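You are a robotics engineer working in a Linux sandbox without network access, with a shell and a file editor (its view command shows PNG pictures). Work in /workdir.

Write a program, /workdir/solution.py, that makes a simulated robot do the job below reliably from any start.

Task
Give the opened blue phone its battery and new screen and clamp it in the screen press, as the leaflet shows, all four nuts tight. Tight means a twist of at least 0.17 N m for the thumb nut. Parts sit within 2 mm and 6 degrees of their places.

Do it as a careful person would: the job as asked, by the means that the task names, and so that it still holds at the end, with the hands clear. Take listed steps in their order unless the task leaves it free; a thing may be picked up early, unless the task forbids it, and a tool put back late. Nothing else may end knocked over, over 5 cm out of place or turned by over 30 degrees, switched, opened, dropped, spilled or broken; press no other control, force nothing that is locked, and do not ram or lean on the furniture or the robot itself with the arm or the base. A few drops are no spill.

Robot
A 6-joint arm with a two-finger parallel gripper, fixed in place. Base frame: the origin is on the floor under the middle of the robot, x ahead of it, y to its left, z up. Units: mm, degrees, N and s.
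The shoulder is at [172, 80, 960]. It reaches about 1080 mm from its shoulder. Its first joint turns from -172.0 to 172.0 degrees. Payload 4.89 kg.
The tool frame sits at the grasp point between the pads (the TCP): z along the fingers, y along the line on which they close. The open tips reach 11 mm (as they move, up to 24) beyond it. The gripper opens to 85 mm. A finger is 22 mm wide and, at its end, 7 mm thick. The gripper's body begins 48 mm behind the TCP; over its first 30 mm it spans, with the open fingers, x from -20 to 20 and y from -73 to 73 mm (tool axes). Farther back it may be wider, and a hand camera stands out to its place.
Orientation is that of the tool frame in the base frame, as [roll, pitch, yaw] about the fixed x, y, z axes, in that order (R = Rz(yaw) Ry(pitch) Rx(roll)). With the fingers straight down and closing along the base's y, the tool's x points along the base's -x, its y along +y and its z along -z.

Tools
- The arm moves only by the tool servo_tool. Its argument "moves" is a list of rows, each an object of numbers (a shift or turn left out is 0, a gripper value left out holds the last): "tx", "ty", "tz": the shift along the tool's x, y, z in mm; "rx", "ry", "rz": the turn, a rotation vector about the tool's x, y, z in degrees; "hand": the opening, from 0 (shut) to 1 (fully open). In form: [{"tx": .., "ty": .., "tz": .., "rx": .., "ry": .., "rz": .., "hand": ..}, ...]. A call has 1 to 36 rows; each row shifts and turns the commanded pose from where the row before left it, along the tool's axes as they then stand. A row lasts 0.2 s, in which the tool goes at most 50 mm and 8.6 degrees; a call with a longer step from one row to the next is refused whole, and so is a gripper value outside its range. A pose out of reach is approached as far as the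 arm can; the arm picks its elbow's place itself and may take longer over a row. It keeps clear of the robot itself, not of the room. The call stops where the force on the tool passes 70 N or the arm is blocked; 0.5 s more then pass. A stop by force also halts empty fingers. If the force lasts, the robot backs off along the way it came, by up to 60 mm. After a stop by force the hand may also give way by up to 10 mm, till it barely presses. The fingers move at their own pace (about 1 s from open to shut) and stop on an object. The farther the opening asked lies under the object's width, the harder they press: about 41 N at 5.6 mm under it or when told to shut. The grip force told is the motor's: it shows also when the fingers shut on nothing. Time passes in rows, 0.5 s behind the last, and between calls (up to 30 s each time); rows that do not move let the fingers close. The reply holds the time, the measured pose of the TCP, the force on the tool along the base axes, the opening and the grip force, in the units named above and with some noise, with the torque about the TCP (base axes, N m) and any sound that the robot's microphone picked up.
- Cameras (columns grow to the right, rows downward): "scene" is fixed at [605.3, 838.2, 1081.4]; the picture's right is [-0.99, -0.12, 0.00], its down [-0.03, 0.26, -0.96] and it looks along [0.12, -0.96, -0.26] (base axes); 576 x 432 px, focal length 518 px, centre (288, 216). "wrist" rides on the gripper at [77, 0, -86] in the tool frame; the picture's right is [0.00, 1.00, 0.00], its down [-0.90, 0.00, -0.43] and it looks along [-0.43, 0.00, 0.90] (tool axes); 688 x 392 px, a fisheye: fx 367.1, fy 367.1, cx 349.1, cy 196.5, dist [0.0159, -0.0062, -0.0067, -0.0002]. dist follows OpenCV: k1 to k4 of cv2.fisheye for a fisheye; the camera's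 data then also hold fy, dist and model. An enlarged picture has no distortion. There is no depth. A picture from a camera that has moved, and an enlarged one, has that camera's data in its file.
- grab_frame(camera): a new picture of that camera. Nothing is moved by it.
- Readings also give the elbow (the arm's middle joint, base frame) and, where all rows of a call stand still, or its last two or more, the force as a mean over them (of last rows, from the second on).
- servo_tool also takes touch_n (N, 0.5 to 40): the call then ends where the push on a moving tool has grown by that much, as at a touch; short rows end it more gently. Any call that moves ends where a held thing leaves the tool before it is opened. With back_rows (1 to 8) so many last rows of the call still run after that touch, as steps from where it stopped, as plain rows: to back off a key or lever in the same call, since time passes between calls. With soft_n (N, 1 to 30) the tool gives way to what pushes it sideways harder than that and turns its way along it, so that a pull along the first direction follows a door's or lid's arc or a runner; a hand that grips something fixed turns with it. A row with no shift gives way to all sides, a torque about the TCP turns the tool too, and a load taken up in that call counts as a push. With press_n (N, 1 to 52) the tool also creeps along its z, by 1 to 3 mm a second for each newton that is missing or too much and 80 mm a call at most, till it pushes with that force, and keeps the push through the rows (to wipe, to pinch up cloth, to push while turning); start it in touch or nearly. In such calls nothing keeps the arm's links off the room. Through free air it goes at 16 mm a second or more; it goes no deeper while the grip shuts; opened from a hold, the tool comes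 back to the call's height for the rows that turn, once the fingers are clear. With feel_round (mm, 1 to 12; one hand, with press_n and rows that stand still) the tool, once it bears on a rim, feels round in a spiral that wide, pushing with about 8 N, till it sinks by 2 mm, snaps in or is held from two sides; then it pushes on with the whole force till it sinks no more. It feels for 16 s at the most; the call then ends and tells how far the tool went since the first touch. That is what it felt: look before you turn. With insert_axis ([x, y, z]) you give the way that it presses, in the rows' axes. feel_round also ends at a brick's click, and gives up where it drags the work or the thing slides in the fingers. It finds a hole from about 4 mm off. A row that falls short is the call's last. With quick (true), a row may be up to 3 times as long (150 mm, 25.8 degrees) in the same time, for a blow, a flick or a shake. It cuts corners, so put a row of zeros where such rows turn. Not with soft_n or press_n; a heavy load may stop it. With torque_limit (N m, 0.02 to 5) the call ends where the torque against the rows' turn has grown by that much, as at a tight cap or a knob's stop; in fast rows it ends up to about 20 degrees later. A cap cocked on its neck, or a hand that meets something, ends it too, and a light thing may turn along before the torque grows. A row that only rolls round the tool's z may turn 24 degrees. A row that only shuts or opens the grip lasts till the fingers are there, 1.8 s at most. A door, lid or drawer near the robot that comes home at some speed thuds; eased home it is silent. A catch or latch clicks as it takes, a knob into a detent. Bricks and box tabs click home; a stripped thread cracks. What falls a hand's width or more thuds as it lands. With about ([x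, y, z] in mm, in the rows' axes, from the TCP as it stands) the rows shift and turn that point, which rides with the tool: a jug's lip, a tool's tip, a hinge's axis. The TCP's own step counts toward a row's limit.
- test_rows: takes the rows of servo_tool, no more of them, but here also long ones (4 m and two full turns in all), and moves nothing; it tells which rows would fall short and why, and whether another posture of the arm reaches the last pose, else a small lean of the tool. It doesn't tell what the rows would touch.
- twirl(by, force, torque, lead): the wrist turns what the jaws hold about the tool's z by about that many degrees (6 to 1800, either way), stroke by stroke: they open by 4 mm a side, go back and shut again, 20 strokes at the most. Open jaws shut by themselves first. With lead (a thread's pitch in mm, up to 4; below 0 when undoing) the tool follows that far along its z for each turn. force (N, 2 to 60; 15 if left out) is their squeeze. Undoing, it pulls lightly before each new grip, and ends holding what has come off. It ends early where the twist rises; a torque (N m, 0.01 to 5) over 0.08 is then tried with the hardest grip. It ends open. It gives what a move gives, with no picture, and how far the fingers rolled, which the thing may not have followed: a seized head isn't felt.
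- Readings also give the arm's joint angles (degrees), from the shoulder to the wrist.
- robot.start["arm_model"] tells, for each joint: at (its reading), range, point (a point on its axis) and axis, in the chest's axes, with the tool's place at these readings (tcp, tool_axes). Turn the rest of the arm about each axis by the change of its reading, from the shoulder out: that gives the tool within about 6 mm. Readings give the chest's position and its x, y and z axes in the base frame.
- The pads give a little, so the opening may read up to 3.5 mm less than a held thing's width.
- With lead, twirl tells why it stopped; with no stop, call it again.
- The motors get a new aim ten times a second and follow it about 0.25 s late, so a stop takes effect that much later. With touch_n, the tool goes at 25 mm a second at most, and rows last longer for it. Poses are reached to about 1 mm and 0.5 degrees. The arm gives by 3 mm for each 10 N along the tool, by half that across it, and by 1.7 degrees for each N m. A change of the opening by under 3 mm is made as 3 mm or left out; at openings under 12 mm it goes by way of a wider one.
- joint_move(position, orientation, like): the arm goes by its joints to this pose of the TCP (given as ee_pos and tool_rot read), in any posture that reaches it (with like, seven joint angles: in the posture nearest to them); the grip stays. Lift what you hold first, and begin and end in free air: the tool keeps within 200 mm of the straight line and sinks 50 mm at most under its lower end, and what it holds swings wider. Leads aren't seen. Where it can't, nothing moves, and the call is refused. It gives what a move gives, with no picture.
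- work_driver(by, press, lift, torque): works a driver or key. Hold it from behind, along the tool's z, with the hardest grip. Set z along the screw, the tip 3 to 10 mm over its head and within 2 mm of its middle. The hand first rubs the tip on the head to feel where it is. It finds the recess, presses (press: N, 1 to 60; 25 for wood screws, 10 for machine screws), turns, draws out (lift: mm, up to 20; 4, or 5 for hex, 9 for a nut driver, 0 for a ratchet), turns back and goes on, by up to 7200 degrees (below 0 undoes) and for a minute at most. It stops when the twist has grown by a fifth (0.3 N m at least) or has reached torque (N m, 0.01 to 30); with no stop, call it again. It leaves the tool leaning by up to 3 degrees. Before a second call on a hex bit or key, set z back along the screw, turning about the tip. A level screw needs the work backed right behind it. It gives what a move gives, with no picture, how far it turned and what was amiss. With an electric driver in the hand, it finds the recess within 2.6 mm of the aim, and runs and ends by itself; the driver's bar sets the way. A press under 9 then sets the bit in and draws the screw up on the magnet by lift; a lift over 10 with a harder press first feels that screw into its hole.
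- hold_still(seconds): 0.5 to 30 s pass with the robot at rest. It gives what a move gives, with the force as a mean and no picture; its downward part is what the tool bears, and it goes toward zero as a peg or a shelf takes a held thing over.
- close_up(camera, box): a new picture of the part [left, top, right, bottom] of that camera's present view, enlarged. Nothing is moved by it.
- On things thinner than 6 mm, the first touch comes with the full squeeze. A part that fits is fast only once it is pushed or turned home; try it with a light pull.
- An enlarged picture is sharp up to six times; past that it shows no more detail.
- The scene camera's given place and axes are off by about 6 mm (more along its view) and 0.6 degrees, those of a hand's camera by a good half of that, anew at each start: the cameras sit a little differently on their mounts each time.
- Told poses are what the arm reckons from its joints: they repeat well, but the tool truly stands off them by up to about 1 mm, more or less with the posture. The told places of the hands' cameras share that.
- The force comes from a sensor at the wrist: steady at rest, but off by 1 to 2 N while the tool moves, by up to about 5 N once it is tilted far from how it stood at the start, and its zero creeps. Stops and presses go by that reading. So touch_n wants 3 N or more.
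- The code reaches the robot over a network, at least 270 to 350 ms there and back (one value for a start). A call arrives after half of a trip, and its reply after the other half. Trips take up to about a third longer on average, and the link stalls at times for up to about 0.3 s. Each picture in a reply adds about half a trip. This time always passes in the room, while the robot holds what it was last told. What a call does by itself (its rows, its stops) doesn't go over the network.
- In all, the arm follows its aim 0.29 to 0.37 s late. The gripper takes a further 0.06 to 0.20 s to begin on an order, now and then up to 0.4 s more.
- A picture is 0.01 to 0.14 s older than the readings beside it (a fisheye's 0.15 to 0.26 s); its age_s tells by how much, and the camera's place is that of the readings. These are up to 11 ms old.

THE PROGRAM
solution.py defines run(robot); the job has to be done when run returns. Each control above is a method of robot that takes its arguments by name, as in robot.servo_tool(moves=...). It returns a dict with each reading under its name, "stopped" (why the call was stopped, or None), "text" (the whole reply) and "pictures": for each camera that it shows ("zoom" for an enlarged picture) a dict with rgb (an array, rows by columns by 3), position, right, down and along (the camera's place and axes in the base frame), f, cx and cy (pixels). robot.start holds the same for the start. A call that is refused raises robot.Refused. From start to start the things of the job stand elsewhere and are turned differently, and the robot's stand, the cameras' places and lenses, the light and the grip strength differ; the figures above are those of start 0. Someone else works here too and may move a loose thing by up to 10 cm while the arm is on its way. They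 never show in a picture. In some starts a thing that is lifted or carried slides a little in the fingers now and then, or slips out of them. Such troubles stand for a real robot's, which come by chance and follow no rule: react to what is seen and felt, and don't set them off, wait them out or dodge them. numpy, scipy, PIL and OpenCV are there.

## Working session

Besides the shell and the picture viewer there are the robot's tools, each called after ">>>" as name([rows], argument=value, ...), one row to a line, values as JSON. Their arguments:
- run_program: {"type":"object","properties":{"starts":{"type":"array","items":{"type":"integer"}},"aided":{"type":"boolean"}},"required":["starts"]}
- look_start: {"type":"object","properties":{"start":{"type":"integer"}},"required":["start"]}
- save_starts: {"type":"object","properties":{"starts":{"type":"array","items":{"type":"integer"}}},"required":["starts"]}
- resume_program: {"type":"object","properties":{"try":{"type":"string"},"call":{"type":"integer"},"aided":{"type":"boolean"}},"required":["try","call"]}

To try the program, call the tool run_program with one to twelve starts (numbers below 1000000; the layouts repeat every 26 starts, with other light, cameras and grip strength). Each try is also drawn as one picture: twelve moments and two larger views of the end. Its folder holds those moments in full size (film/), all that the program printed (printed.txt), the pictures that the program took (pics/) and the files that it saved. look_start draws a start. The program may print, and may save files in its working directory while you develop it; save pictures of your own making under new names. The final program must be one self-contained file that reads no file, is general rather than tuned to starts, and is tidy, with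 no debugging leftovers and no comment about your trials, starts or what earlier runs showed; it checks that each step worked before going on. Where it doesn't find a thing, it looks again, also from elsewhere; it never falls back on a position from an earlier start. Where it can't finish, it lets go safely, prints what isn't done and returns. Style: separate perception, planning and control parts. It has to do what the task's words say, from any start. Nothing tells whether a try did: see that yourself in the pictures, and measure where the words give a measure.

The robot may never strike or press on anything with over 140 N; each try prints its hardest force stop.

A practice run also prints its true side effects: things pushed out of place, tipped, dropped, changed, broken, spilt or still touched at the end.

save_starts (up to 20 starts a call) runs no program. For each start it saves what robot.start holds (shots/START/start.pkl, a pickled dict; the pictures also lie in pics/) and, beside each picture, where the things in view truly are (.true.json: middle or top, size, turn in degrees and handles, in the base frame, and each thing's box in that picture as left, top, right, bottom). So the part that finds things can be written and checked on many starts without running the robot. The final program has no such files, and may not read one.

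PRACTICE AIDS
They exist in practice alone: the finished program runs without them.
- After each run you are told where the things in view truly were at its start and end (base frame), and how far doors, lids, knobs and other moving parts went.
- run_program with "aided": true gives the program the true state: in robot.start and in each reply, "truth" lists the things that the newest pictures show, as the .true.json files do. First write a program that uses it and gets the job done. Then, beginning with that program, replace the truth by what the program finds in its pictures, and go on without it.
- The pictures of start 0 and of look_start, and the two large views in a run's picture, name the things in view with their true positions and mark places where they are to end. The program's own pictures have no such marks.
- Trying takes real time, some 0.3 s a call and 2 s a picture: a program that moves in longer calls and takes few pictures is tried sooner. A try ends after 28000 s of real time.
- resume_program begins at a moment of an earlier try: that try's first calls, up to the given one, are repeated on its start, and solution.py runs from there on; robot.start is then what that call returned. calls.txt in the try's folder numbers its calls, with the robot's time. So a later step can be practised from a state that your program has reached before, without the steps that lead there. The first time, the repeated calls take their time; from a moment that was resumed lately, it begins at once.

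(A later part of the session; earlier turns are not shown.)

```bash
cd /workdir && cat src/5_planning.py src/6_control.py
```

```text
# ======================================================================================
# Planning
# ======================================================================================


@dataclass(eq=False)
class Thing:
    kind: Kind
    pose: Pose
    fitted: bool = False    # it has been put into the press

    @property
    def solid(self):
        return self.kind.solid.at(self.pose)


class Scene:
    """What is known of the bench."""

    def __init__(self, base):
        self.base = Thing(BASE, base, True)
        self.mat = base.p[2] - BASE.height
        self.things = [self.base]
        self.spread = None      # the points of the mat on which things were laid out
        self.taken = NOTHING    # room on the mat that is not free, though no part stands there

    def restock(self, loose):
        """Replace what was known of the loose things."""
        if len(self.things) == 1:
            self.spread = np.vstack([thing.solid.corners()[:, :2] for thing in self.things + loose])
        self.things = self.fitted + loose
        for thing in loose:
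            if thing.kind.perch:
                self.taken += Boxes.of((-50, 50, -80, 80, -20, 0)).at(thing.pose)

    @property
    def fitted(self):
        return [thing for thing in self.things if thing.fitted]

    def wanted(self):
        """How many parts of each kind have yet to go in."""
        return Counter(step.kind for step in LEAFLET) - Counter(thing.kind for thing in self.fitted)

    def on_press(self, thing):
        return bool((np.abs(self.base.pose.inv()(thing.pose.p)[:2]) < [62, 92]).all())

    def solids(self, *but):
        return sum((thing.solid for thing in self.things if thing not in but), NOTHING)

    def loose(self, kind):
        return [thing for thing in self.things if thing.kind is kind and not thing.fitted]

    def move_base(self, pose):
        """The base has been seen anew; what sits on it goes along."""
        shift = pose @ self.base.pose.inv()
        for thing in self.things:
            if thing.fitted:
                thing.pose = pose if thing is self.base else shift @ thing.pose

    def host(self, step):
        return next(t for t in self.things if t.fitted and t.kind is (BASE if step.ledge is None else PHONE))

    def seat(self, step):
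        return self.host(step).pose @ step.seat

    def top(self, *but):
        return self.solids(*but).corners()[:, 2].max()

    @property
    def floor(self):
        return Boxes.of((-3000, 3000, -3000, 3000, self.mat - 200, self.mat - 4))


class Reach:
    """The arm's kinematics in closed form: which poses it can take."""

    ROLL_LIMIT = 172.5

    def __init__(self, start):
        model = start["arm_model"]
        points, axes = np.array(model["point"]) + start["chest position"], np.array(model["axis"])
        tcp = np.array(model["tcp"]) + start["chest position"]
        self.origin = points[0]
        self.span = sum(length(np.cross(points[b] - points[a], axes[1])) for a, b in ((1, 3), (3, 4)))
        self.hand = float((tcp - points[5]) @ axes[6])
        centre = tcp - self.hand * axes[6]
        self.side = float((centre - self.origin) @ axes[1])
        self.wrist = float((points[5] - centre) @ axes[5])

    def solve(self, pose):
        """The first joint's angle, the arm's length to spare, and the last joint's angle."""
        z = pose.R[:, 2]
        centre = pose.p - self.hand * z - self.origin
        swing = math.degrees(math.atan2(centre[1], centre[0]) - math.asin(min(1, self.side / length(centre[:2]))))
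        lift_axis = heading(swing + 90)
        wrist_axis = np.cross(lift_axis, z) / length(np.cross(lift_axis, z))
        spare = self.span - length(np.cross(centre + self.wrist * wrist_axis, lift_axis))
        roll = math.degrees(math.atan2(np.cross(wrist_axis, pose.R[:, 0]) @ z, wrist_axis @ pose.R[:, 0]))
        return swing, spare, roll

    def allows(self, pose, spare=4.0):
        _, left, roll = self.solve(pose)
        return left >= spare and abs(roll) <= self.ROLL_LIMIT

    def polar(self, point):
        x, y = point[:2] - self.origin[:2]
        return math.hypot(x, y), math.degrees(math.atan2(y, x))

    def point(self, radius, azimuth, z):
        return self.origin * [1, 1, 0] + radius * heading(azimuth) + z * UP

    def within(self, pose, spare=3.0):
        """The pose, drawn towards the robot as far as it has to be."""
        inward = -heading(self.polar(pose.p)[1])
        for _ in range(5):
            pose = pose.moved(inward * max(0.0, spare - self.solve(pose)[1]))
        return pose

    def unwound(self, pose):
        """Spin and lean, the spin counted so that the last joint does not pass its stop."""
        swing, _, roll = self.solve(pose)
        spin, lean = spin_and_lean(pose)
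        return swing - roll + wrap(spin - swing + roll), lean

    def path(self, start, goal, stride, swing=8.0):
        """Evenly spaced poses after start, up to goal."""
        (spin0, lean0), (spin1, lean1) = self.unwound(start), self.unwound(goal)
        turning = abs(spin1 - spin0) + length(lean1 - lean0)
        n = max(1, math.ceil(max(length(goal.p - start.p) / stride, turning / swing)))
        return [self.within(hand_pose(start.p + (goal.p - start.p) * t, spin0 + (spin1 - spin0) * t,
                                      lean0 + (lean1 - lean0) * t), 1.0) for t in np.arange(1, n + 1) / n]


@dataclass
class Grasp:
    tool: Pose       # in the part's frame
    width: float
    bite: float
    cost: float
    slack: float = 8.0      # how much wider than the part the fingers come down
    aside: float = 0.0      # how far off centre they come down, along the closing line
    skew: float = 0.0       # how far off square they come down, where the last joint can turn no further

    def arrival(self, pose):
        """The hand's pose before it shuts on a part at this pose."""
        return pose @ Pose.flat(0, 0, 0, self.skew) @ self.tool @ Pose((0, self.aside, 0))

    @property
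    def opening(self):
        return self.width + self.slack + 0.45 * abs(self.skew)


def grasps(kind, leans, offsets=(0.0,)):
    """The ways to take a part: from either end, leaning about the closing line, deep or by its top edges."""
    ways = [(spin, kind.width, kind.bite, 0.0) for spin in ((90, -90) if kind.period else range(0, 360, 15))]
    if kind is STOP:
        ways += [(spin, 70.0, kind.bite, 8.0) for spin in (0, 180)]
    elif kind.height == 8:
        ways += [(spin, kind.width, 3.0, 25.0) for spin in (90, -90)]
    for (spin, width, bite, cost), lean, offset in itertools.product(ways, leans, offsets):
        tool = hand_pose(offset * heading(spin), spin, (0, lean, 0))
        depth = tips_of(tool, width) + bite + (0.5 if lean else 0.0)
        cost += abs(lean) + abs(offset) / 3 + 1.5 * max(0, -lean - 12)     # a backward lean lowers the camera
        yield Grasp(Pose(tool.p - tool.R[:, 2] * tip_reach(width) * [1, 1, 0] - UP * depth, tool.R), width, bite, cost)


def hand_clearance(tool, opening, obstacles):
    """How near the hand comes to the obstacles on its way down to this pose."""
    hand = hand_solid(opening).at(tool) + CAMERA_BODY.grown(5).at(tool)
    return min(hand.at(Pose(UP * rise)).gap(obstacles, 6.0) for rise in (0, 15))


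def roomiest(grasp, pose, obstacles):
    """The grasp with the opening and the side step that suit the neighbours, and its clearance."""
    options = []
    for slack, aside in ((8, 0), (6, 0), (6, 1.5), (6, -1.5), (4, 0), (4, 0.8), (4, -0.8)):
        trial = replace(grasp, slack=slack, aside=aside)
        room = hand_clearance(trial.arrival(pose), trial.opening, obstacles)
        options.append((trial, min(room, slack / 2 - abs(aside))))
        if room >= 4:
            break
    return max(options, key=lambda option: option[1])


def alike(kind, pose):
    """The poses that cannot be told from this one."""
    return [pose @ Pose.flat(0, 0, 0, yaw) for yaw in np.arange(0, 360, kind.period or 30)]


def tips_of(tool, opening):
    """The height of the lowest point of the fingertips."""
    return tool([0, 0, tip_reach(opening)])[2] - 8.0 * abs(tool.R[2, 0])


def letting_go(scene, step, tool, width):
    """The hand's pose for a seat; over a seat in the phone it has to stay higher, and the part falls the rest."""
    if step.ledge is None:
        return tool
    return tool.raised(max(0.0, scene.host(step).pose.p[2] + step.ledge + 0.5 - tips_of(tool, width)))


def can_deliver(scene, reach, thing, end, width, margin=0.0):
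    """Whether the hand can come down to this pose and open there; a negative margin forgives small errors."""
    obstacles = scene.solids(thing).grown([margin, margin, min(margin, 0.0)]) + scene.floor
    return (reach.allows(end, 3.5 + margin) and reach.allows(end.raised(25), 1.5 + margin)
            and hand_clearance(end, width + 4, obstacles) > 0)


def plan_transfer(scene, reach, thing, origin, goals, choices, step=None):
    """The best grasp among the choices, and the goal, for taking a thing to one of the goals; or None."""
    options = []
    for grasp in choices:
        roll = reach.solve(origin @ grasp.tool)[2]
        if thing.kind.period == 360:
            grasp = replace(grasp, skew=math.copysign(max(0.0, abs(roll) - reach.ROLL_LIMIT + 1), roll))
        start = grasp.arrival(origin)
        if reach.allows(start, 6.0) and reach.allows(start.raised(25)):
            grasp, room = roomiest(grasp, origin, scene.solids(thing) + scene.floor)
            cost = grasp.cost + 12 * max(0.0, 2.5 - room) ** 2 + abs(roll) / 60 + 3 * abs(grasp.skew)
            if room > -1:
                options += [(cost + extra + risk + abs(reach.solve(goal @ grasp.tool)[2]) / 60, grasp, goal, margin)
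                            for goal, extra in goals for margin, risk in ((2.0, 0), (0.5, 10))]
    for _, grasp, goal, margin in sorted(options, key=lambda option: option[0]):
        end = letting_go(scene, step, goal @ grasp.tool, grasp.width) if step else goal @ grasp.tool
        if can_deliver(scene, reach, thing, end, grasp.width, margin):
            return grasp, goal
    return None


def plan_fitting(scene, reach, thing, step, origin=None):
    """A grasp that takes the thing straight to its seat; leaning only if the seat is too far for an upright hand."""
    kind, seat = thing.kind, scene.seat(step)
    offsets = (0, -12, 12) if kind.width > 50 else (0, -5, 5, -15, 15) if kind is BATTERY else (0,)
    upright = reach.solve(hand_pose(seat.p + UP * 40, 0))[1] > 3
    choices = grasps(kind, (0,) if upright or kind is NUT else range(-16, 17, 4), offsets)
    goals = [(pose, 0.0) for pose in alike(kind, seat)]
    return plan_transfer(scene, reach, thing, origin or thing.pose, goals, choices, step)


def plan_parking(scene, reach, thing, step):
    """A grasp, leaning if need be, that takes the thing to a free place within easy reach."""
    offsets = (0, -22, 22) if thing.kind.period and thing.kind is not STOP else (0,)
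    choices = grasps(thing.kind, range(-40, 41, 4), offsets)
    places = (place for place in itertools.islice(parking_places(scene, reach, thing), 150)
              if plan_fitting(scene, reach, thing, step, place[0]))
    return plan_transfer(scene, reach, thing, thing.pose, list(itertools.islice(places, 12)), choices)


def parking_places(scene, reach, thing):
    """Free poses on the mat within easy reach, among the other things, each with a cost."""
    kind = thing.kind
    obstacles = scene.solids(thing) + scene.taken
    hull = cv2.convexHull(scene.spread.astype(np.float32))
    room = kind.solid.grown([24, 12 if kind.period else 24, 0])
    _, azimuth = reach.polar(thing.pose.p)
    places = []
    for radius, swing in itertools.product(range(600, 890, 20), np.arange(-50, 50, 1.5)):
        p = reach.point(radius, azimuth + swing, scene.mat + kind.height)
        if cv2.pointPolygonTest(hull, (p[0], p[1]), True) > 25:
            places += [(length(p - thing.pose.p) / 15 + abs(twist) / 8, Pose.flat(*p, thing.pose.yaw + swing + twist))
                       for twist in ((0, -35, 35, -70, 70) if kind.period else (0,))]
    return ((pose, cost) for cost, pose in sorted(places, key=lambda place: place[0])
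            if room.at(pose).gap(obstacles, 1.0) > 0)


def plan_hooking(scene, reach, thing):
    """A path for the shut fingertips that swings one end of a long, far thing towards the robot; or None."""
    _, azimuth = reach.polar(thing.pose.p)
    half = np.abs(thing.kind.solid.corners()).max(0)
    outward = math.copysign(1, thing.pose.R[:, 0] @ heading(azimuth))
    others = scene.solids(thing)
    options = []
    for end, lean, spin in itertools.product((-1, 1), range(-16, 49, 4), (0, 170, 190)):
        R = hand_pose(UP, azimuth + spin, (0, lean, 0)).R
        for behind in range(4, 40):
            tips = thing.pose([outward * (half[0] + behind), end * 0.7 * half[1], -0.55 * thing.kind.height])
            start = Pose(tips + UP * 8.0 * abs(R[2, 0]) - R[:, 2] * tip_reach(0), R)
            if hand_clearance(start, 0, thing.solid) > 1.5:
                break
        if reach.allows(start, 6.0) and hand_clearance(start, 0, others + scene.floor) > 1:
            pivot = thing.pose([0, -end * 0.5 * half[1], 0])
            swings = [Pose(pivot) @ Pose.flat(0, 0, 0, end * outward * a) @ Pose(-pivot) for a in range(0, 71, 5)]
            path = [Pose(swing(start.p), R) for swing in swings]
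            blocked = sum(thing.solid.at(swing).gap(others) < 2 or hand_clearance(pose, 0, others) < 2
                          for swing, pose in zip(swings[::2], path[::2]))
            if all(reach.allows(pose) for pose in path):
                nearer = end * thing.pose.R[:, 1] @ heading(azimuth)
                options.append((abs(lean) + 15 * blocked + 60 * nearer, path, swings[-3] @ thing.pose))
    return min(options, key=lambda option: option[0])[1:] if options else None


# ======================================================================================
# Control
# ======================================================================================


class Trouble(Exception):
    """A step did not go as planned."""


class Arm:
    """Moves the hand to poses in the base frame, by rows relative to its commanded pose."""

    def __init__(self, robot):
        self.robot = robot
        self.reach = Reach(robot.start)
        self.note(robot.start)
        self.aim = self.pose
        self.holding = None     # the width of what is in the fingers

    def note(self, reply):
        self.pose = Pose(reply["ee_pos"], Rotation.from_euler("xyz", reply["tool_rot"], degrees=True).as_matrix())
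        self.opening, self.squeeze = reply["grip_width"], reply["gripper_force"]
        self.force, self.twist = np.array(reply["contact_force"]), reply["ft_torque"][2]
        return reply

    def send(self, rows, **options):
        try:
            return self.note(self.robot.servo_tool(moves=rows, **options))
        except self.robot.Refused as refusal:
            self.aim = self.pose
            raise Trouble(f"a move was refused: {refusal}") from refusal

    def follow(self, poses, rest=1, opening=None, **options):
        """Run through the poses; returns why the arm stopped short, or None."""
        poses = poses + poses[-1:] * rest
        for first in range(0, len(poses), 36):
            rows = []
            for pose in poses[first:first + 36]:
                step, self.aim = self.aim.inv() @ pose, pose
                rows.append(dict(zip(("tx", "ty", "tz", "rx", "ry", "rz"), map(float, [*step.p, *turn_of(step.R)]))))
            if opening is not None:
                rows[0]["hand"] = min(1.0, opening / FULL_OPENING)
            reply = self.send(rows, **options)
            stopped = reply["stopped"] or ("out of reach" if "out of reach" in reply["text"] else None)
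            if stopped:
                self.aim = self.pose
                break
        if self.holding and not self.has(self.holding):
            self.holding = None
            raise Trouble("the part slipped out of the fingers")
        if not stopped and length(self.force) < 5:
            off = self.aim.inv() @ self.pose
            self.aim = self.aim.nudged((0.3 if length(off.p) < 1.2 else 0.7) * np.r_[off.p, turn_of(off.R)])
        return stopped

    def route(self, goals, stride):
        stops = [self.aim, *goals]
        return [pose for a, b in zip(stops, stops[1:]) for pose in self.reach.path(a, b, stride)]

    def move(self, *goals, opening=None):
        """Go through free air by way of the goals."""
        stopped = self.follow(self.route(goals, 30.0 if self.holding else 45.0), opening=opening)
        if stopped:
            raise Trouble(f"the arm stopped on its way ({stopped})")

    def travel(self, goal, height, opening=None):
        """Rise to the height, cross over, and come down to the goal."""
        goal = self.reach.within(goal)
        ends = [self.reach.within(pose.raised(max(0.0, height - pose.p[2]))) for pose in (self.aim, goal)]
        (spin0, lean0), (spin1, lean1) = (self.reach.unwound(pose) for pose in ends)
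        if length(lean1 - lean0) > 8 and not self.holding:
            ends[1:1] = [self.reach.within(hand_pose(pose.p, spin)) for pose, spin in zip(ends, (spin0, spin1))]
        if opening is not None and self.aim.p[2] < height - 5:
            self.move(ends.pop(0))
        self.move(*ends, goal, opening=opening)

    def settle(self, goal, shift, twist):
        """Come to the goal within these errors; as small steps are ignored, each try begins by backing off."""
        for _ in range(12):
            off = goal.inv() @ self.pose
            if (np.abs(off.p) <= shift).all() and abs(turn_of(off.R)[2]) <= twist or length(self.force) > 6:
                return
            self.move(goal.raised(2.5), goal.raised(2.5), goal)

    def feel_along(self, goals, force):
        """Go gently by way of the goals; returns whether something was met."""
        return self.follow(self.route(goals, 2.5), rest=0, touch_n=force) is not None

    def roll(self, angle, end, pace=22.0, **options):
        """Turn about the tool's own axis, clockwise from above, while the TCP goes to `end`."""
        n = max(1, math.ceil(abs(angle) / pace))
        spin, start = spin_and_lean(self.aim)[0], self.aim.p
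        return self.follow([hand_pose(start + (end - start) * k / n, spin - angle * k / n) for k in range(1, n + 1)],
                           rest=0, **options)

    def jaws(self, opening):
        self.holding = None
        self.send([{"hand": float(np.clip(opening / FULL_OPENING, 0, 1))}])

    def grip(self, width, under=FULL_OPENING):
        """Shut on a thing of this width, asking for so much less; returns whether it is between the fingers."""
        self.jaws(width - under)
        self.holding = width if self.has(width) else None
        return self.has(width)

    def has(self, width):
        return self.squeeze > 6 and width - 5 < self.opening < width + 1.5


class Eye:
    """The wrist camera."""

    def __init__(self, arm):
        self.arm = arm
        self.lens = arm.robot.start["pictures"]["wrist"]
        told = arm.pose.inv() @ Pose(self.lens["position"], self.axes(self.lens))
        self.told_turn, self.mount = told.R, told

    @staticmethod
    def axes(picture):
        return Rotation.from_matrix(np.column_stack([picture[k] for k in ("right", "down", "along")])).as_matrix()

    def view(self, picture):
        tool = Pose(self.arm.pose.p, self.axes(picture) @ self.told_turn.T)
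        return View(picture, tool, self.arm.opening, self.mount)

    def look(self, points=None, margin=8):
        """A whole picture, or an enlarged one of the part of it that holds the points."""
        if points is None:
            return self.view(self.arm.robot.grab_frame(camera="wrist")["pictures"]["wrist"])
        size = np.array(self.lens["rgb"].shape[1::-1])
        uv = np.clip(View(self.lens, self.arm.pose, 0, self.mount).project(points), 0, size)
        half = np.maximum(np.ptp(uv, axis=0) / 2 + margin, 58)
        middle = (uv.min(0) + uv.max(0)) / 2
        box = np.clip([middle - half, middle + half], 0, size).astype(int)
        return self.view(self.arm.robot.close_up(camera="wrist", box=box.ravel().tolist())["pictures"]["zoom"])
```

```bash
cd /workdir && cat src/7_job.py
```

```text
# ======================================================================================
# The job
# ======================================================================================

SEEN = 0.45         # the share of a part's edges that must be found for it to count as seen
POSSIBLE, SURE = 0.4, 0.7       # resemblances
ATTEMPTS = 8
MISHAPS = Trouble, ValueError, cv2.error     # the last two come from pictures that cannot be made sense of
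LOOKOUT = 1080.0    # the height from which the bench is first looked for
BENCH_HEIGHTS = range(690, 830, 22)


class Lookout:
    """Finds the press and the parts, and keeps the scene up to date."""

    def __init__(self, arm):
        self.arm, self.reach, self.eye = arm, arm.reach, Eye(arm)
        self.scene = None
        self.doubts = []        # sightings that a closer look did not bear out

    def look_down(self, radius, azimuth, z, points=None):
        self.arm.travel(hand_pose(self.reach.point(radius, azimuth, z), azimuth), z, FULL_OPENING)
        return self.eye.look(points)

    def find_base(self):
        """The press base, and the view in which it was found."""
        for radius, azimuth in itertools.product((620, 740, 500), (0, -35, 35, -70, 70)):
            view = self.look_down(radius, azimuth, LOOKOUT)
            sightings = [s for z in BENCH_HEIGHTS for s in sightings_of(view, BASE, z, 1, NOTHING, (5, 5, 15, 0, 0, 3))]
            score, pose = max(sightings, key=lambda sighting: sighting[0], default=(0, None))
            log("base", score, pose)
            if score > 0.55:
                return pose, view
        raise Trouble("the press was not found")

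    def get_bearings(self):
        """Find the base, look at it from several sides and touch it, to learn where the camera sits on the hand."""
        base, far_view = self.find_base()
        _, azimuth = self.reach.polar(base.p)
        views = []
        for spin, lean, back in ((0, -20, 70), (-110, 0, 20), (110, 0, 20), (0, 0, 0)):
            spot = base.p + UP * 150 - heading(azimuth) * back
            self.arm.travel(hand_pose(spot, azimuth + spin, (0, lean, 0)), spot[2], FULL_OPENING)
            views.append(self.eye.look(BASE.solid.grown(12).at(base).corners()))
        self.arm.jaws(45)
        fingers = self.eye.look(self.arm.pose(finger_edges(self.arm.opening)[:, :3]), 25)
        base, mount, quality = calibrate(views + [far_view], fingers, *rough_mount(views, base), 5.0)
        log("calibrated", base, quality, mount.p)
        if quality < 0.65:
            raise Trouble("the views of the press do not agree")
        rise = self.feel_surface(base.p, azimuth) - base.p[2]
        log("touched", rise)
        if abs(rise) < 6:
            base, mount, quality = calibrate(views + [far_view], fingers, base.raised(rise), mount.moved(-UP * rise), 0)
            log("calibrated", base, quality, mount.p)
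        self.eye.mount, self.scene = mount, Scene(base)

    def feel_surface(self, point, spin):
        """The height at which the shut fingertips meet a surface that is expected at the point."""
        end = self.reach.within(hand_pose(point + UP * tip_reach(0), spin), 8.0)
        self.arm.jaws(0)
        self.arm.move(end.raised(14))
        self.arm.feel_along([end.raised(-8)], 4)
        log("touch", self.arm.pose.p - end.p, self.arm.force)
        height = tips_of(self.arm.pose, 0)
        self.arm.move(end.raised(110))
        return height

    def see(self, thing, view, sigma, spans=None, kind=None):
        pose, quality = fit(view, kind or thing.kind, thing.pose, self.scene.solids(thing), sigma, spans)
        log("see", thing.kind.name, pose, quality, (thing.pose.inv() @ pose))
        return pose, quality

    def see_base(self, view):
        for span, needed in ((3, 0.55), (14, SEEN)):
            pose, quality = self.see(self.scene.base, view, (2, 2, 0.2, 0, 0, 1), (span, span, 0, 0, 0, span / 2))
            if quality >= needed:
                return self.scene.move_base(pose)
        raise Trouble("the base is not where it was")

    def see_held(self, view, thing, grasp):
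        """Measure how the part sits in the fingers; it may be askew, or have slid or swung between the pads."""
        kind, expected = thing.kind.squeezed(view.opening), view.tool @ grasp.tool.inv()
        closing = np.abs(grasp.tool.R[:, 1]) > 0.7
        steady = np.r_[np.where(closing, 0.3, [2, 2, 0.3]), np.where(closing, 1, 0.3)], None
        askew = steady[0] + [0, 0, 0, 0, 0, 2], np.r_[np.where(closing, 1, [4, 4, 0]), 0, 0, 5 + abs(grasp.skew)]
        slid = (np.r_[np.where(closing, 0.3, 3), np.where(closing, 5, 0.3)],
                np.r_[np.where(closing, 0, [12, 12, 6]), np.where(closing, 10, 0)])
        pose, quality = expected, -1.0
        for swing, freedom in ((0, steady), (0, askew), (0, slid), (-18, slid), (18, slid)):
            if quality < (0.6 if swing else 0.8) * kind.clarity:
                thing.pose = expected.nudged(np.r_[0, 0, 0, closing * swing])
                trial = self.see(thing, view, *freedom, kind)
                if trial[1] > quality + (0.15 if swing else 0.08):
                    pose, quality = trial
        thing.pose, grasp.tool = pose, pose.inv() @ view.tool
        if quality < 0.3:
            raise Trouble(f"it is unclear how the {kind.name} sits in the fingers")

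    def hover_over(self, point, points=None):
        radius, azimuth = self.reach.polar(point)
        z = max(self.scene.top() + 35, point[2] + 105 + 0.8 * max(0.0, radius - 900))
        return self.look_down(radius + 10, azimuth, z, points)

    def search_about(self, point, kind):
        """Sightings from close by of a part that may have fallen near the point."""
        scene = self.scene
        view = self.hover_over(np.r_[point[:2], max(point[2], scene.mat + 50)])
        heights = scene.mat + kind.height + np.arange(0, 70, 9)
        fitted = sum((thing.solid for thing in scene.fitted), NOTHING)
        found = [(score, kind, pose) for score, pose in search_closely(view, kind, heights, fitted)]
        log("searched", [(round(float(s), 2), p) for s, _, p in found])
        return found

    def inspect(self, thing):
        """Look at a loose part from close by; search its surroundings if it is not as expected."""
        kind = thing.kind
        view = self.hover_over(thing.pose.p, thing.solid.grown(14).corners())
        others = sum((other.solid for other in self.scene.fitted), NOTHING)
        pose, quality = self.see(thing, view, (3, 3, 0.3, 0, 0, 3), (10, 10, 0, 0, 0, 8))
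        if kind is SCREEN:
            turned = fit(view, kind, pose @ Pose.flat(0, 0, 0, 180), others)
            pose, quality = max((pose, quality), turned, key=lambda option: option[1])
        free, free_quality = fit(view, kind, pose, others, (3, 3, 5, 6, 6, 3))
        log("free", pose.inv() @ free, free_quality, resemblance(view, kind, pose, quality, others))
        if quality >= 0.8 * kind.clarity and abs(free.p[2] - pose.p[2]) < 2.7 and free_quality < quality + 0.12:
            thing.pose = pose
            return
        found = [(resemblance(view, kind, pose, quality, others), kind, pose)] + self.search_about(pose.p, kind)
        siblings = [other for other in self.scene.things if other is not thing]
        found = sort_out(found, {kind: 1}, siblings)
        if not found or found[0][0] < SURE:
            self.doubts.append((kind, thing.pose.p))
            raise Trouble(f"the {kind.name} is not where it was")
        thing.pose = found[0][2]

    def survey(self, places, wanted):
        """Sightings of the wanted parts from above the places (radius, and azimuth from the base's)."""
        scene = self.scene
        _, azimuth = self.reach.polar(scene.base.pose.p)
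        views = [self.look_down(radius, azimuth + swing, scene.mat + 320) for radius, swing in places]
        score, base = max((s for view in views for s in sightings_of(view, BASE, scene.base.pose.p[2], 1, NOTHING)),
                          key=lambda sighting: sighting[0], default=(0, None))
        if score > 0.6 and length(base.p - scene.base.pose.p) > 6:
            scene.move_base(base)
        fitted = sum((thing.solid for thing in scene.fitted), NOTHING)
        return [(score, kind, pose) for view in views for kind, count in wanted.items()
                for score, pose in sightings_of(view, kind, scene.mat + kind.perch + kind.height, count + 2, fitted)]

    def take_stock(self, kind, last_seen=None):
        """Find the loose parts anew, and keep looking from elsewhere while one of this kind is missing."""
        scene = self.scene
        wanted = scene.wanted()
        far = float(np.clip(self.reach.polar(scene.base.pose.p)[0] - 80, 660, 740))
        searches = [lambda: self.survey([(far, 18), (far, -2), (far, -22), (590, -15), (590, 15)], wanted),
                    lambda: [] if last_seen is None else self.search_about(last_seen, kind),
                    lambda: self.search_about(scene.base.pose.p, kind),
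                    lambda: self.survey([(far, 36), (far + 50, 8), (far + 50, -12), (far, -40), (480, -25), (480, 20)],
                                        wanted)]
        sightings = []
        for search in searches:
            for score, k, pose in search():
                score -= 0.2 * sum(k is doubted and length(pose.p - p) < 15 for doubted, p in self.doubts)
                if score > POSSIBLE:
                    sightings.append((score, k, pose))
            found = sort_out(sightings, wanted, scene.fitted)
            log("stock", [(k.name, round(float(s), 2), p.p.round()) for s, k, p in found])
            if sum(k is kind and score > SURE for score, k, _ in found) == wanted[kind]:
                break
        scene.restock([Thing(k, pose) for _, k, pose in found])

    def is_seated(self, thing, step):
        """Look whether the part sits in its place; if so, it counts as fitted from now on."""
        scene = self.scene
        view = self.eye.look(scene.base.solid.corners())
        self.see_base(view)
        seat = thing.pose = min(alike(thing.kind, scene.seat(step)), key=lambda p: abs(wrap(p.yaw - thing.pose.yaw)))
        pose, quality = self.see(thing, view, (1, 1, 1.5, 1, 1, 1))
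        off = seat.inv() @ pose
        log("placed", thing.kind.name, off, quality)
        thing.fitted = (quality >= SEEN and length(off.p[:2]) < 1.8 and abs(off.p[2]) < 1.6
                        and abs(off.yaw) < 3 and off.tilt < 2)
        thing.pose = self.see(thing, view, (1, 1, 0, 0, 0, 1))[0] if thing.fitted else pose
        return thing.fitted


class Job:
    """Takes the parts to the press, one by one, and tightens the nuts."""

    def __init__(self, robot):
        self.arm = Arm(robot)
        self.reach = self.arm.reach
        self.lookout = Lookout(self.arm)
        self.eye = self.lookout.eye
        self.held = None        # the thing in the fingers, and its grasp
        self.last_seen = None   # where the part in work was last

    @property
    def scene(self):
        return self.lookout.scene

    # ---- handling ------------------------------------------------------------------

    def held_solid(self, margin=0.0):
        thing, grasp = self.held
        return thing.kind.solid.grown(margin).at(self.arm.pose @ grasp.tool.inv())

    def clear_height(self):
        """The height of the TCP at which the hand, and what it holds, pass over everything."""
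        if not self.held:
            return self.scene.top() + 35
        hanging = self.arm.pose.p[2] - self.held_solid().corners()[:, 2].min()
        return self.scene.top(self.held[0]) + 10 + max(hanging, 25.0)

    def go_over(self, pose, opening=None, rise=0.0):
        """Travel to above the pose, high enough to clear everything."""
        height = self.clear_height()
        self.arm.travel(pose.raised(max(rise, height - pose.p[2])), height, opening)

    def back_off(self, rise):
        self.arm.travel(self.arm.aim.raised(max(rise, self.clear_height() - self.arm.aim.p[2])), 0)

    def pick(self, thing, grasp):
        kind, arm = thing.kind, self.arm

        def at_part():
            return grasp.arrival(thing.pose)

        self.go_over(at_part(), grasp.opening, grasp.bite + 12)
        if arm.follow(arm.route([at_part().raised(grasp.bite + 10)], 5.0), touch_n=8):
            raise Trouble(f"the hand met something over the {kind.name}")
        view = self.eye.look(thing.solid.grown(4).corners())
        pose, quality = self.lookout.see(thing, view, (2, 2, 0.3, 0, 0, 1.5), (2.5, 2.5, 0, 0, 0, 1.5))
        if quality < SEEN:
            raise Trouble(f"the {kind.name} is no longer under the hand")
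        thing.pose = pose
        # A thin part that has left its perch is only taken well if the fingertips feel what it lies on.
        sounding = kind.thin and abs(pose.p[2] - self.scene.mat - kind.perch - kind.height) > 3
        if arm.feel_along([at_part().raised(grasp.bite + 2.5), at_part().raised(-5 * sounding)], 6):
            rise = arm.pose.p[2] - at_part().p[2]
            log("met", rise)
            if rise > min(3.0, grasp.bite - 1):
                raise Trouble(f"the fingers met something beside the {kind.name}")
            thing.pose = pose.raised(rise + min(1.2, kind.height - grasp.bite))
        arm.settle(at_part(), (1, 1, 0.3 if grasp.bite < 4 else 0.7), 1)
        off = at_part().inv() @ arm.pose
        if not arm.grip(grasp.width, 5.6 if kind.thin else 8 if kind.soft else FULL_OPENING):
            raise Trouble(f"the {kind.name} is not between the fingers")
        log("gripped", self.arm.opening, self.arm.squeeze, self.arm.force)
        grasp.tool = grasp.tool @ Pose(off.p * [1, 0, 1], turn(turn_of(off.R) * [0, 1, 0]))
        self.held = thing, grasp

    def let_go(self, slack):
        self.arm.jaws(self.held[1].width + slack)
        self.held = None

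    def setting_down(self, goal):
        """The hand's pose that puts the held part at the goal; upright if it has swung too far in the fingers."""
        thing, grasp = self.held
        end = goal @ grasp.tool
        if can_deliver(self.scene, self.reach, thing, end, grasp.width, -1.0):
            return end
        return self.reach.within(hand_pose(end.p, spin_and_lean(end)[0]))

    def park(self, goal):
        """Set the held part down on the mat."""
        thing, grasp = self.held
        self.go_over(self.setting_down(goal))
        with suppress(Trouble):
            self.lookout.see_held(self.eye.look(self.held_solid(8).corners()), thing, grasp)
        end = self.setting_down(goal)
        self.arm.move(end.raised(32))
        self.arm.feel_along([end.raised(-8)], 8)
        if self.arm.pose.p[2] > end.p[2] + 5:
            self.scene.taken += thing.kind.solid.at(goal)
            raise Trouble(f"something lies where the {thing.kind.name} was to be set down")
        thing.pose = goal
        self.let_go(8)

    def put_away(self):
        """Set the held part down at the nearest free place."""
        thing, grasp = self.held
        thing.pose = self.arm.pose @ grasp.tool.inv()
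        for goal, _ in parking_places(self.scene, self.reach, thing):
            if can_deliver(self.scene, self.reach, thing, self.setting_down(goal), grasp.width):
                return self.park(goal)
        raise Trouble(f"there is no room to set the {thing.kind.name} down")

    def hook(self, thing, path, outcome):
        """Swing a far part nearer with the shut fingertips."""
        self.go_over(path[0], 0)
        self.arm.move(path[0].raised(thing.kind.height + 25))
        if self.arm.feel_along(path[:1], 6):
            raise Trouble(f"the fingers met something behind the {thing.kind.name}")
        self.arm.feel_along(path[1:], 12)
        thing.pose = outcome

    def line_up(self, step, target):
        """Bring the held part to just over what guides it into its seat, correcting by sight on the way down."""
        thing, grasp = self.held
        arm = self.arm
        rises = [step.lead_in + 5, step.lead_in + 2] if step.ledge is None else [step.lead_in + 3, 3.5, 0]
        self.go_over(target())
        for rise in rises:
            view = self.eye.look(np.r_[self.scene.base.solid.corners(), self.held_solid(8).corners()])
            self.lookout.see_held(view, thing, grasp)
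            self.lookout.see_base(view)
            if not can_deliver(self.scene, self.reach, thing, target(), grasp.width, -1.0):
                raise Trouble(f"the {thing.kind.name} has slid too far in the fingers")
            here = target().raised(max(arm.aim.p[2] - target().p[2], rise + 2))
            if arm.follow(arm.route([here, target().raised(rise)], 5.0), touch_n=8):
                raise Trouble(f"the {thing.kind.name} met something over its seat")
        arm.settle(target().raised(rises[-1]), *(((0.4, 0.4, 1), 0.3) if rises[-1] else ((0.25, 0.25, 0.3), 0.2)))

    def push_home(self, end):
        """Lower the held part until it bears, easing it past a catch; returns whether it got there."""
        for _ in range(3):
            self.arm.feel_along([end.raised(-2)], 7)
            above = self.arm.pose.p[2] - end.p[2]
            if above < 1.3 or above > 8:
                break
            log("caught", end.inv() @ self.arm.pose, self.arm.force)
            pressed = end.raised(above - 2.5)
            self.arm.follow([pressed.moved(1.3 * heading(a)) for a in range(0, 540, 60)] + [pressed], touch_n=18)
            above = self.arm.pose.p[2] - end.p[2]
        log("down", end.inv() @ self.arm.pose, self.arm.force)
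        return above < 1.3

    def place(self, step, goal):
        """Carry the held part to its seat and let it go there."""
        thing, grasp = self.held
        turned = self.scene.seat(step).inv() @ goal

        def target():
            return letting_go(self.scene, step, self.scene.seat(step) @ turned @ grasp.tool, grasp.width)

        for _ in range(3):
            self.line_up(step, target)
            if step.ledge is not None or self.push_home(target().raised(THREAD_START if thing.kind is NUT else 0)):
                break
        else:
            raise Trouble(f"the {thing.kind.name} does not go home")
        thing.pose = self.scene.seat(step) @ turned
        if thing.kind is NUT:
            self.spin_down(thing, FREE_RUN)
        else:
            self.let_go(3.2 if thing.kind is BATTERY else 5)

    # ---- the nuts ------------------------------------------------------------------

    def reach_for_nut(self, nut, roll):
        """Bring the open fingers down round a nut on its stud, the last joint at this angle."""
        swing = self.reach.solve(hand_pose(nut.pose.p, 0))[0]
        at_nut = hand_pose(nut.pose.p + UP * (tip_reach(NUT.width) - NUT.bite), swing - roll)
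        self.arm.travel(at_nut.raised(NUT.bite + 6), at_nut.p[2] + NUT.bite + 6, NUT.width + 9)
        if self.arm.follow(self.arm.route([at_nut], 5.0), touch_n=10):
            raise Trouble("the fingers met something beside a nut")

    def spin_down(self, nut, travel):
        """Run the nut in the fingers down its thread in long strokes; stops early if it binds."""
        arm, self.held = self.arm, None
        spot = np.r_[nut.pose.p[:2], arm.pose.p[2]]
        left = 360.0 * travel / THREAD_PITCH
        while True:
            stroke = np.clip(165 - self.reach.solve(arm.aim)[2], 0, left)
            spot = spot - UP * THREAD_PITCH * stroke / 360
            bound = arm.roll(stroke, spot, torque_limit=0.12)
            log("stroke", stroke, bound, arm.force, arm.twist, arm.pose.p - spot)
            arm.jaws(NUT.width + 7)
            left -= stroke
            if bound or left < 5:
                return
            arm.aim = Pose(arm.pose.p, arm.aim.R)
            arm.roll(-min(330, 30 * math.ceil(left / 30), 165 + self.reach.solve(arm.aim)[2]), spot)
            if not arm.grip(NUT.width, 5.6):
                raise Trouble("the nut is no longer on its stud")

    def turn_nut(self, nut, wanted, last_twist):
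        """Turn a nut on a little, in steps that shrink as it nears the wanted twist; returns the twist and angle."""
        arm = self.arm
        self.reach_for_nut(nut, -60)
        unloaded = arm.twist
        if not arm.grip(NUT.width):
            raise Trouble("the nut is no longer on its stud")
        twist = angle = 0.0
        while twist < wanted and angle < 33:
            step = float(np.clip((wanted - max(twist, last_twist)) / 0.012, 4, 18))
            arm.roll(step, arm.aim.p)
            twist, angle = max(twist, arm.twist - unloaded), angle + step
            log("  turn", step, arm.twist - unloaded, arm.force)
        log("turned", angle, twist, arm.squeeze)
        arm.jaws(NUT.width + 9)
        return twist, angle

    def tighten(self):
        """Go round the nuts crosswise, so that the bars stay level, until all stay tight; returns their twists."""
        nuts = [thing for thing in self.scene.fitted if thing.kind is NUT]
        twists, tight_laps = np.zeros(len(nuts)), 0
        for lap in range(20):
            # Fingers that slip on the knurl show less than the nut holds, so the margin shrinks in the end.
            wanted = TIGHT + TWIST_MARGIN / (1 + lap // 8)
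            self.lookout.see_base(self.lookout.hover_over(self.scene.base.pose.p, self.scene.base.solid.corners()))
            twists, angles = np.array([self.turn_nut(nut, wanted, twist) for nut, twist in zip(nuts, twists)]).T
            tight_laps = tight_laps + 1 if twists.min() >= wanted else 0
            if tight_laps >= (2 if angles.max() < 9 else 3):
                break
        return list(twists)

    # ---- the steps -----------------------------------------------------------------

    def finish_in_place(self, thing, step):
        """Deal with a part that lies at its seat already; returns whether it is in."""
        off = self.scene.seat(step).inv() @ thing.pose
        if length(off.p[:2]) > 3:
            return False
        if thing.kind is NUT and off.p[2] > 1.2:
            thing.pose = self.scene.seat(step).raised(off.p[2])
            self.reach_for_nut(thing, -160)
            if self.arm.grip(NUT.width):
                self.push_home(self.arm.aim.raised(min(0.0, THREAD_START - off.p[2])))
                self.spin_down(thing, min(off.p[2] - 0.6, FREE_RUN))
            self.step_back()
        found = thing.pose
        if not self.lookout.is_seated(thing, step):
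            thing.pose = found
            if thing.kind is NUT:
                raise Trouble("the nut does not run down its stud")
        return thing.fitted

    def step_back(self):
        self.back_off(45)
        self.arm.jaws(FULL_OPENING)

    def try_step(self, step):
        """One move towards getting a part in; returns whether it is in."""
        scene, reach = self.scene, self.reach
        if not scene.loose(step.kind):
            raise Trouble(f"no {step.kind.name} was found")
        thing = min(scene.loose(step.kind), key=lambda t: (not scene.on_press(t), reach.polar(t.pose.p)[0]))
        self.last_seen = thing.pose.p
        self.lookout.inspect(thing)
        if self.finish_in_place(thing, step):
            return True
        if way := plan_fitting(scene, reach, thing, step):
            log("plan fit", step.kind.name, spin_and_lean(way[0].tool), way[0].tool.p, way[0].slack, way[0].aside)
            self.pick(thing, way[0])
            self.place(step, way[1])
            self.step_back()
            return self.lookout.is_seated(thing, step)
        if way := plan_parking(scene, reach, thing, step):
            log("plan park", step.kind.name, spin_and_lean(way[0].tool), way[0].tool.p, way[0].slack, way[0].aside, way[1])
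            self.pick(thing, way[0])
            self.park(way[1])
        elif not scene.on_press(thing) and (way := plan_hooking(scene, reach, thing)):
            log("plan hook", way[0][0], spin_and_lean(way[0][0]), way[1])
            self.hook(thing, *way)
            self.back_off(0)
            self.lookout.take_stock(step.kind, thing.pose.p)
        else:
            raise Trouble(f"there is no way to take the {step.kind.name}")
        return False

    def free_hand(self):
        """After a mishap: raise the hand and set down what it still holds."""
        if self.held:
            self.last_seen = self.arm.pose.p * [1, 1, 0]
        if not (self.held and self.arm.holding):
            self.held = None
            self.arm.jaws(self.arm.opening + 5)
        self.back_off(0)
        if self.held:
            self.put_away()

    def persist(self, action, kind):
        """Repeat an action until it has a result, recovering from mishaps in between."""
        mishap = None
        for _ in range(ATTEMPTS):
            try:
                if mishap:
                    self.free_hand()
                    self.lookout.take_stock(kind, self.last_seen)
                    mishap = None
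                if result := action():
                    return result
            except MISHAPS as trouble:
                log("TROUBLE", repr(trouble))
                mishap = trouble
        raise mishap or Trouble("no attempt worked")

    def get_ready(self):
        for attempts_left in (2, 1, 0):
            try:
                self.lookout.get_bearings()
                return self.lookout.take_stock(LEAFLET[0].kind)
            except MISHAPS:
                log("TROUBLE", repr(sys.exc_info()[1]))
                if not attempts_left:
                    raise

    def withdraw(self):
        """End with empty fingers, clear of the work."""
        for _ in range(3):
            with suppress(*MISHAPS):
                if self.scene:
                    self.free_hand()
                self.arm.travel(self.arm.aim.raised(100), 0)
                return

    def run(self):
        to_do = [f"putting in the {step.kind.name}" for step in LEAFLET] + ["tightening the nuts"]
        try:
            self.get_ready()
            for step in LEAFLET:
                self.persist(lambda: self.try_step(step), step.kind)
                del to_do[0]
            if min(self.persist(self.tighten, NUT)) < TIGHT:
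                raise Trouble("the fingers slip on a nut before it is tight")
            print("The phone is clamped in the press.")
        except MISHAPS as trouble:
            print(f"Stopped because {trouble}. Not done: {', '.join(to_do)}.")
        finally:
            self.withdraw()


def run(robot):
    Job(robot).run()
```

```bash
cd /workdir && cat dev/debug.py dev/lab.py dev/show.py dev/digest.py build.sh; ls; ls dev; ls -d */ | head -50; nproc; free -g
```

```text
import pickle, time
np.set_printoptions(suppress=True, precision=2, linewidth=200)
Pose.__repr__ = lambda s: f"<{s.p[0]:.2f} {s.p[1]:.2f} {s.p[2]:.2f} r {turn_of(s.R)[0]:.1f} {turn_of(s.R)[1]:.1f} yaw {s.yaw:.2f}>"
DBG = dict(n=0, arm=None, fits=[])
def log(*a):
    print(f"[{DBG.get('clock', 0):.0f}s]" if DBG['arm'] else '', *[round(float(x), 2) if isinstance(x, (float, np.floating)) else x for x in a], flush=True)
_init = Arm.__init__
def _arm_init(self, robot): _init(self, robot); DBG['arm'] = self
Arm.__init__ = _arm_init
_look = Eye.look
def _eye_look(self, *a, **k):
    v = _look(self, *a, **k); DBG['n'] += 1; v.n = DBG['n']; v.canvas = v.rgb[:, :, ::-1].copy()
    pickle.dump(dict(jpg=cv2.imencode('.jpg', v.canvas, [1, 97])[1], f=v.f, cx=v.centre[0], cy=v.centre[1], dist=v.dist, tool=(v.tool.p, v.tool.R), mount=(v.mount.p, v.mount.R), opening=v.opening), open(f'v{v.n:03d}.pkl', 'wb'))
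    return v
Eye.look = _eye_look
_fit = fit
def fit(view, kind, pose, others, *a, **k):
    p, q = _fit(view, kind, pose, others, *a, **k)
    if hasattr(view, 'n'):
        col = (255, 0, 255) if kind is BASE else (0, 255, 0) if q > .4 else (0, 0, 255)
        for u in view.project(p(visible_edges(view, kind, p, others)[:, :3])): cv2.circle(view.canvas, tuple(np.rint(u * 16).astype(int)), 14, col, -1, cv2.LINE_AA, 4)
        cv2.putText(view.canvas, str(view.n), (5, 22), 0, .7, (0, 255, 255), 2)
        cv2.imwrite(f'v{view.n:03d}.jpg', view.canvas)
        pickle.dump((view.n, kind.name, (pose.p, pose.R), (others.centres, others.axes, others.halves), a, k, (p.p, p.R), q), open('fits.pkl', 'ab'))
        DBG['last'] = view.n
    return p, q
_log = log
def log(*a): _log(*(((f"v{DBG.get('last')}",) if a[0] == 'see' else ()) + a))
import sys
sys.stdout = open('log.txt', 'w')
_run = run
def run(robot):
    pickle.dump({k: v for k, v in robot.start.items()}, open('start.pkl', 'wb')); t0 = time.time()
    try: _run(robot); DBG['arm'] and log('END real', time.time() - t0, 'cpu', time.process_time(), 'at', time.strftime('%H:%M:%S'))
    except Exception:
        import traceback; traceback.print_exc(file=sys.stdout); sys.stdout.flush(); print('CRASH', traceback.format_exc()[-300:], file=sys.stderr)
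_note = Arm.note
def _arm_note(self, reply):
    r = _note(self, reply); DBG['clock'] = reply.get('clock', 0)
    known = ('clock', 'ee_pos', 'tool_rot', 'contact_force', 'mean force', 'ft_torque', 'grip_width', 'gripper_force', 'joint', 'elbow', 'chest', 'truth', 'fingers rolled', 'strokes')
    extra = [l for l in reply.get('text', '').split('\n') if l.strip() and not l.startswith(known)]
    if extra and DBG['arm']: log('  !', ' | '.join(extra)[:300])
    return r
Arm.note = _arm_note
import sys,json,pickle,time,os,glob; os.chdir('/tmp'); _out=sys.stdout; sys.path.insert(0,'/workdir/dev')
exec(compile(''.join(open(f).read() for f in sorted(glob.glob('/workdir/src/[0-9]*.py'))),'all','exec'))
exec(open('/workdir/dev/aided.py').read().split('def aided_stock')[0])
from tile import tile
np.set_printoptions(suppress=True, precision=2, linewidth=200)
Pose.__repr__ = lambda s: f"<{s.p[0]:.2f} {s.p[1]:.2f} {s.p[2]:.2f} r {turn_of(s.R)[0]:.1f} {turn_of(s.R)[1]:.1f} yaw {s.yaw:.2f}>"
def log(*a): pass
def load_view(run,n):
    d=pickle.load(open(f'/workdir/runs/{run}/v{n:03d}.pkl','rb'))
    return View(dict(rgb=cv2.imdecode(d['jpg'],1)[:,:,::-1],f=d['f'],cx=d['cx'],cy=d['cy'],dist=d['dist']),Pose(*d['tool']),d['opening'],Pose(*d['mount']))
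def load_fits(run):
    f=open(f'/workdir/runs/{run}/fits.pkl','rb'); o=[]
    while True:
        try: n,k,p,b,a,kw,r,q=pickle.load(f); o.append((n,KINDS[k],Pose(*p),Boxes(*b),a,kw,Pose(*r),q))
        except EOFError: return o
def load_survey(f):
    d=pickle.load(open(f,'rb')); v=View(d['pic'],Pose(*d['tool']),d['opening'],Pose(*d['mount'])); v.truth=d['truth']; v.base=Pose(*d['base']) if 'base' in d else None; return v
def draw(view,items,scale=1):
    c=cv2.resize(view.rgb[:,:,::-1].copy(),None,fx=scale,fy=scale)
    for kind,p,col in items:
        for u in view.project(p(visible_edges(view,kind,p,NOTHING)[:,:3])): cv2.circle(c,tuple(np.rint(((u+.5)*scale-.5)*16).astype(int)),12,col,-1,cv2.LINE_AA,4)
    return c
import sys,glob,cv2; sys.path.insert(0,'/workdir/dev')
from tile import tile
d=sorted(glob.glob(f'/workdir/runs/{sys.argv[1]}'))[-1]; cols=int(sys.argv[2]); size=int(sys.argv[3])
ns=[]
for a in sys.argv[4:]:
    ns+=list(range(int(a.split('-')[0]),int(a.split('-')[-1])+1))
import pickle,os
def get(n):
    f=f'{d}/v{n:03d}.jpg'
    return cv2.imread(f) if os.path.exists(f) else cv2.imdecode(pickle.load(open(f[:-3]+'pkl','rb'))['jpg'],1)
tile([get(n) for n in ns],cols,'/tmp/a.png',size or None)
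import sys,glob,re
for d in sorted(glob.glob(f'/workdir/runs/{sys.argv[1]}_start*'),key=lambda d:int(d.split('start')[-1])):
    L=open(d+'/log.txt').read().split('\n'); print('==',d.split('/')[-1])
    pat=re.compile(sys.argv[2]); n=0
    for l in L:
        if pat.search(l):
            print(re.sub(r'<[-\d. ]+r [-\d. ]+yaw [-\d.]+> (?=[\d.]+ <)','',l)[:170]); n+=1
            if n>=int(sys.argv[3] if len(sys.argv)>3 else 30): break
#!/bin/bash
# usage: build.sh [extra dev files...]   (none: the clean program)
cd /workdir
if [ $# = 0 ]; then cat src/[0-9]*.py | grep -vE '^\s+log\(' > solution.py; else cat src/[0-9]*.py > solution.py; fi
for f in "$@"; do cat dev/$f.py >> solution.py; done
python -m py_compile solution.py && wc -l solution.py
__pycache__
build.sh
dev
pics
runs
shots
solution.py
src
start0
aided.py
arm.py
base.py
const0.py
debug.py
dettest.py
digest.py
ed.py
geo.py
lab.py
layouts.py
meas.py
plantest.py
resume.py
show.py
stocktest.py
tile.py
vis.py
x_nut.py
x_nut2.py
x_tight.py
__pycache__/
dev/
pics/
runs/
shots/
src/
start0/
2
               total        used        free      shared  buff/cache   available
Mem:               3           0           3           0           0           3
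Swap:              0           0           0
```

```bash
cd /workdir && ls runs | tail -30; ls runs/024_start28 | head -20; ls runs/024_start28/film; cat dev/aided.py | head -60
```

```text
018_start11
018_start13
018_start14
018_start15
018_start17
018_start18
018_start2
018_start22
018_start6
018_start7
018_start8
018_start9
019_start14
020_start14
021_start14
022_start14
023_start26
023_start41
024_start28
024_start32
024_start33
024_start34
024_start37
024_start38
024_start40
024_start43
024_start44
024_start47
024_start48
024_start50
calls.txt
film
film.png
fits.pkl
log.txt
pics
printed.txt
solution.py
start.pkl
v001.jpg
v001.pkl
v002.jpg
v002.pkl
v003.jpg
v003.pkl
v004.jpg
v004.pkl
v005.jpg
v005.pkl
v006.pkl
00_0s.png
01_30s.png
02_53s.png
03_103s.png
04_136s.png
05_177s.png
06_225s.png
07_282s.png
08_371s.png
09_481s.png
10_614s.png
11_770s.png

KINDS = {k.name: k for k in (BASE, STOP, THICK_PAD, TOP_PAD, PLATE, PHONE, BATTERY, SCREEN, BAR, NUT)}
def true_pose(t):
    k = KINDS[t['name']]
    z = {BASE: t['foot_top_z'][0] + 14, SCREEN: t['centre'][2] + 1.5}.get(k, t['foot_top_z'][1])
    P = Pose.flat(*t['centre'][:2], z, t['yaw'] + (-90 if k in (STOP, BAR) else 0))
    return P @ Pose((-4.5, 0, 0)) if k is STOP else P
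def aided_stock(self):
    sc = self.scene; sc.things = [t for t in sc.things if t.fitted]
    for pose in self.outposts():
        self.arm.travel(pose, pose.p[2], FULL_OPENING)
        r = self.arm.robot.grab_frame(camera='wrist'); v = self.eye.view(r['pictures']['wrist'])
        DBG['s'] = DBG.get('s', 0) + 1
        pickle.dump(dict(pic=r['pictures']['wrist'], tool=(v.tool.p, v.tool.R), mount=(v.mount.p, v.mount.R), opening=v.opening, truth=r['truth'], base=(sc.base.pose.p, sc.base.pose.R)), open(f"s{DBG['s']:02d}.pkl", 'wb'))
        for t in r['truth'] + (self.arm.robot.start['truth'] if DBG['s'] == 5 else []):
            if t['name'] in KINDS and t['name'] != 'press base':
                P = true_pose(t).raised(sc.mat - 742)
                if not any(o.kind.name == t['name'] and length(o.pose.p - P.p) < 6 for o in sc.things):
                    sc.add(Thing(KINDS[t['name']], P))
                    if DBG['s'] > 5 or t['tilt']: log('stock', t['name'], t['centre'], t['yaw'], t['tilt'])
def aided_survey(self):
    T = self.arm.robot.start['truth']
    for az in (0, -35):
        self.arm.travel(hand_pose(self.reach.point(620, az, 1080), az), 1080, FULL_OPENING)
        r = self.arm.robot.grab_frame(camera='wrist'); v = self.eye.view(r['pictures']['wrist'])
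        pickle.dump(dict(pic=r['pictures']['wrist'], tool=(v.tool.p, v.tool.R), mount=(v.mount.p, v.mount.R), opening=v.opening, truth=r['truth']), open(f"b{-az:02d}.pkl", 'wb'))
    self.scene = Scene(self.calibrate(true_pose([t for t in T if t['name'] == 'press base'][0])))
    self.take_stock()
Job.survey = aided_survey; Job.take_stock = aided_stock
```

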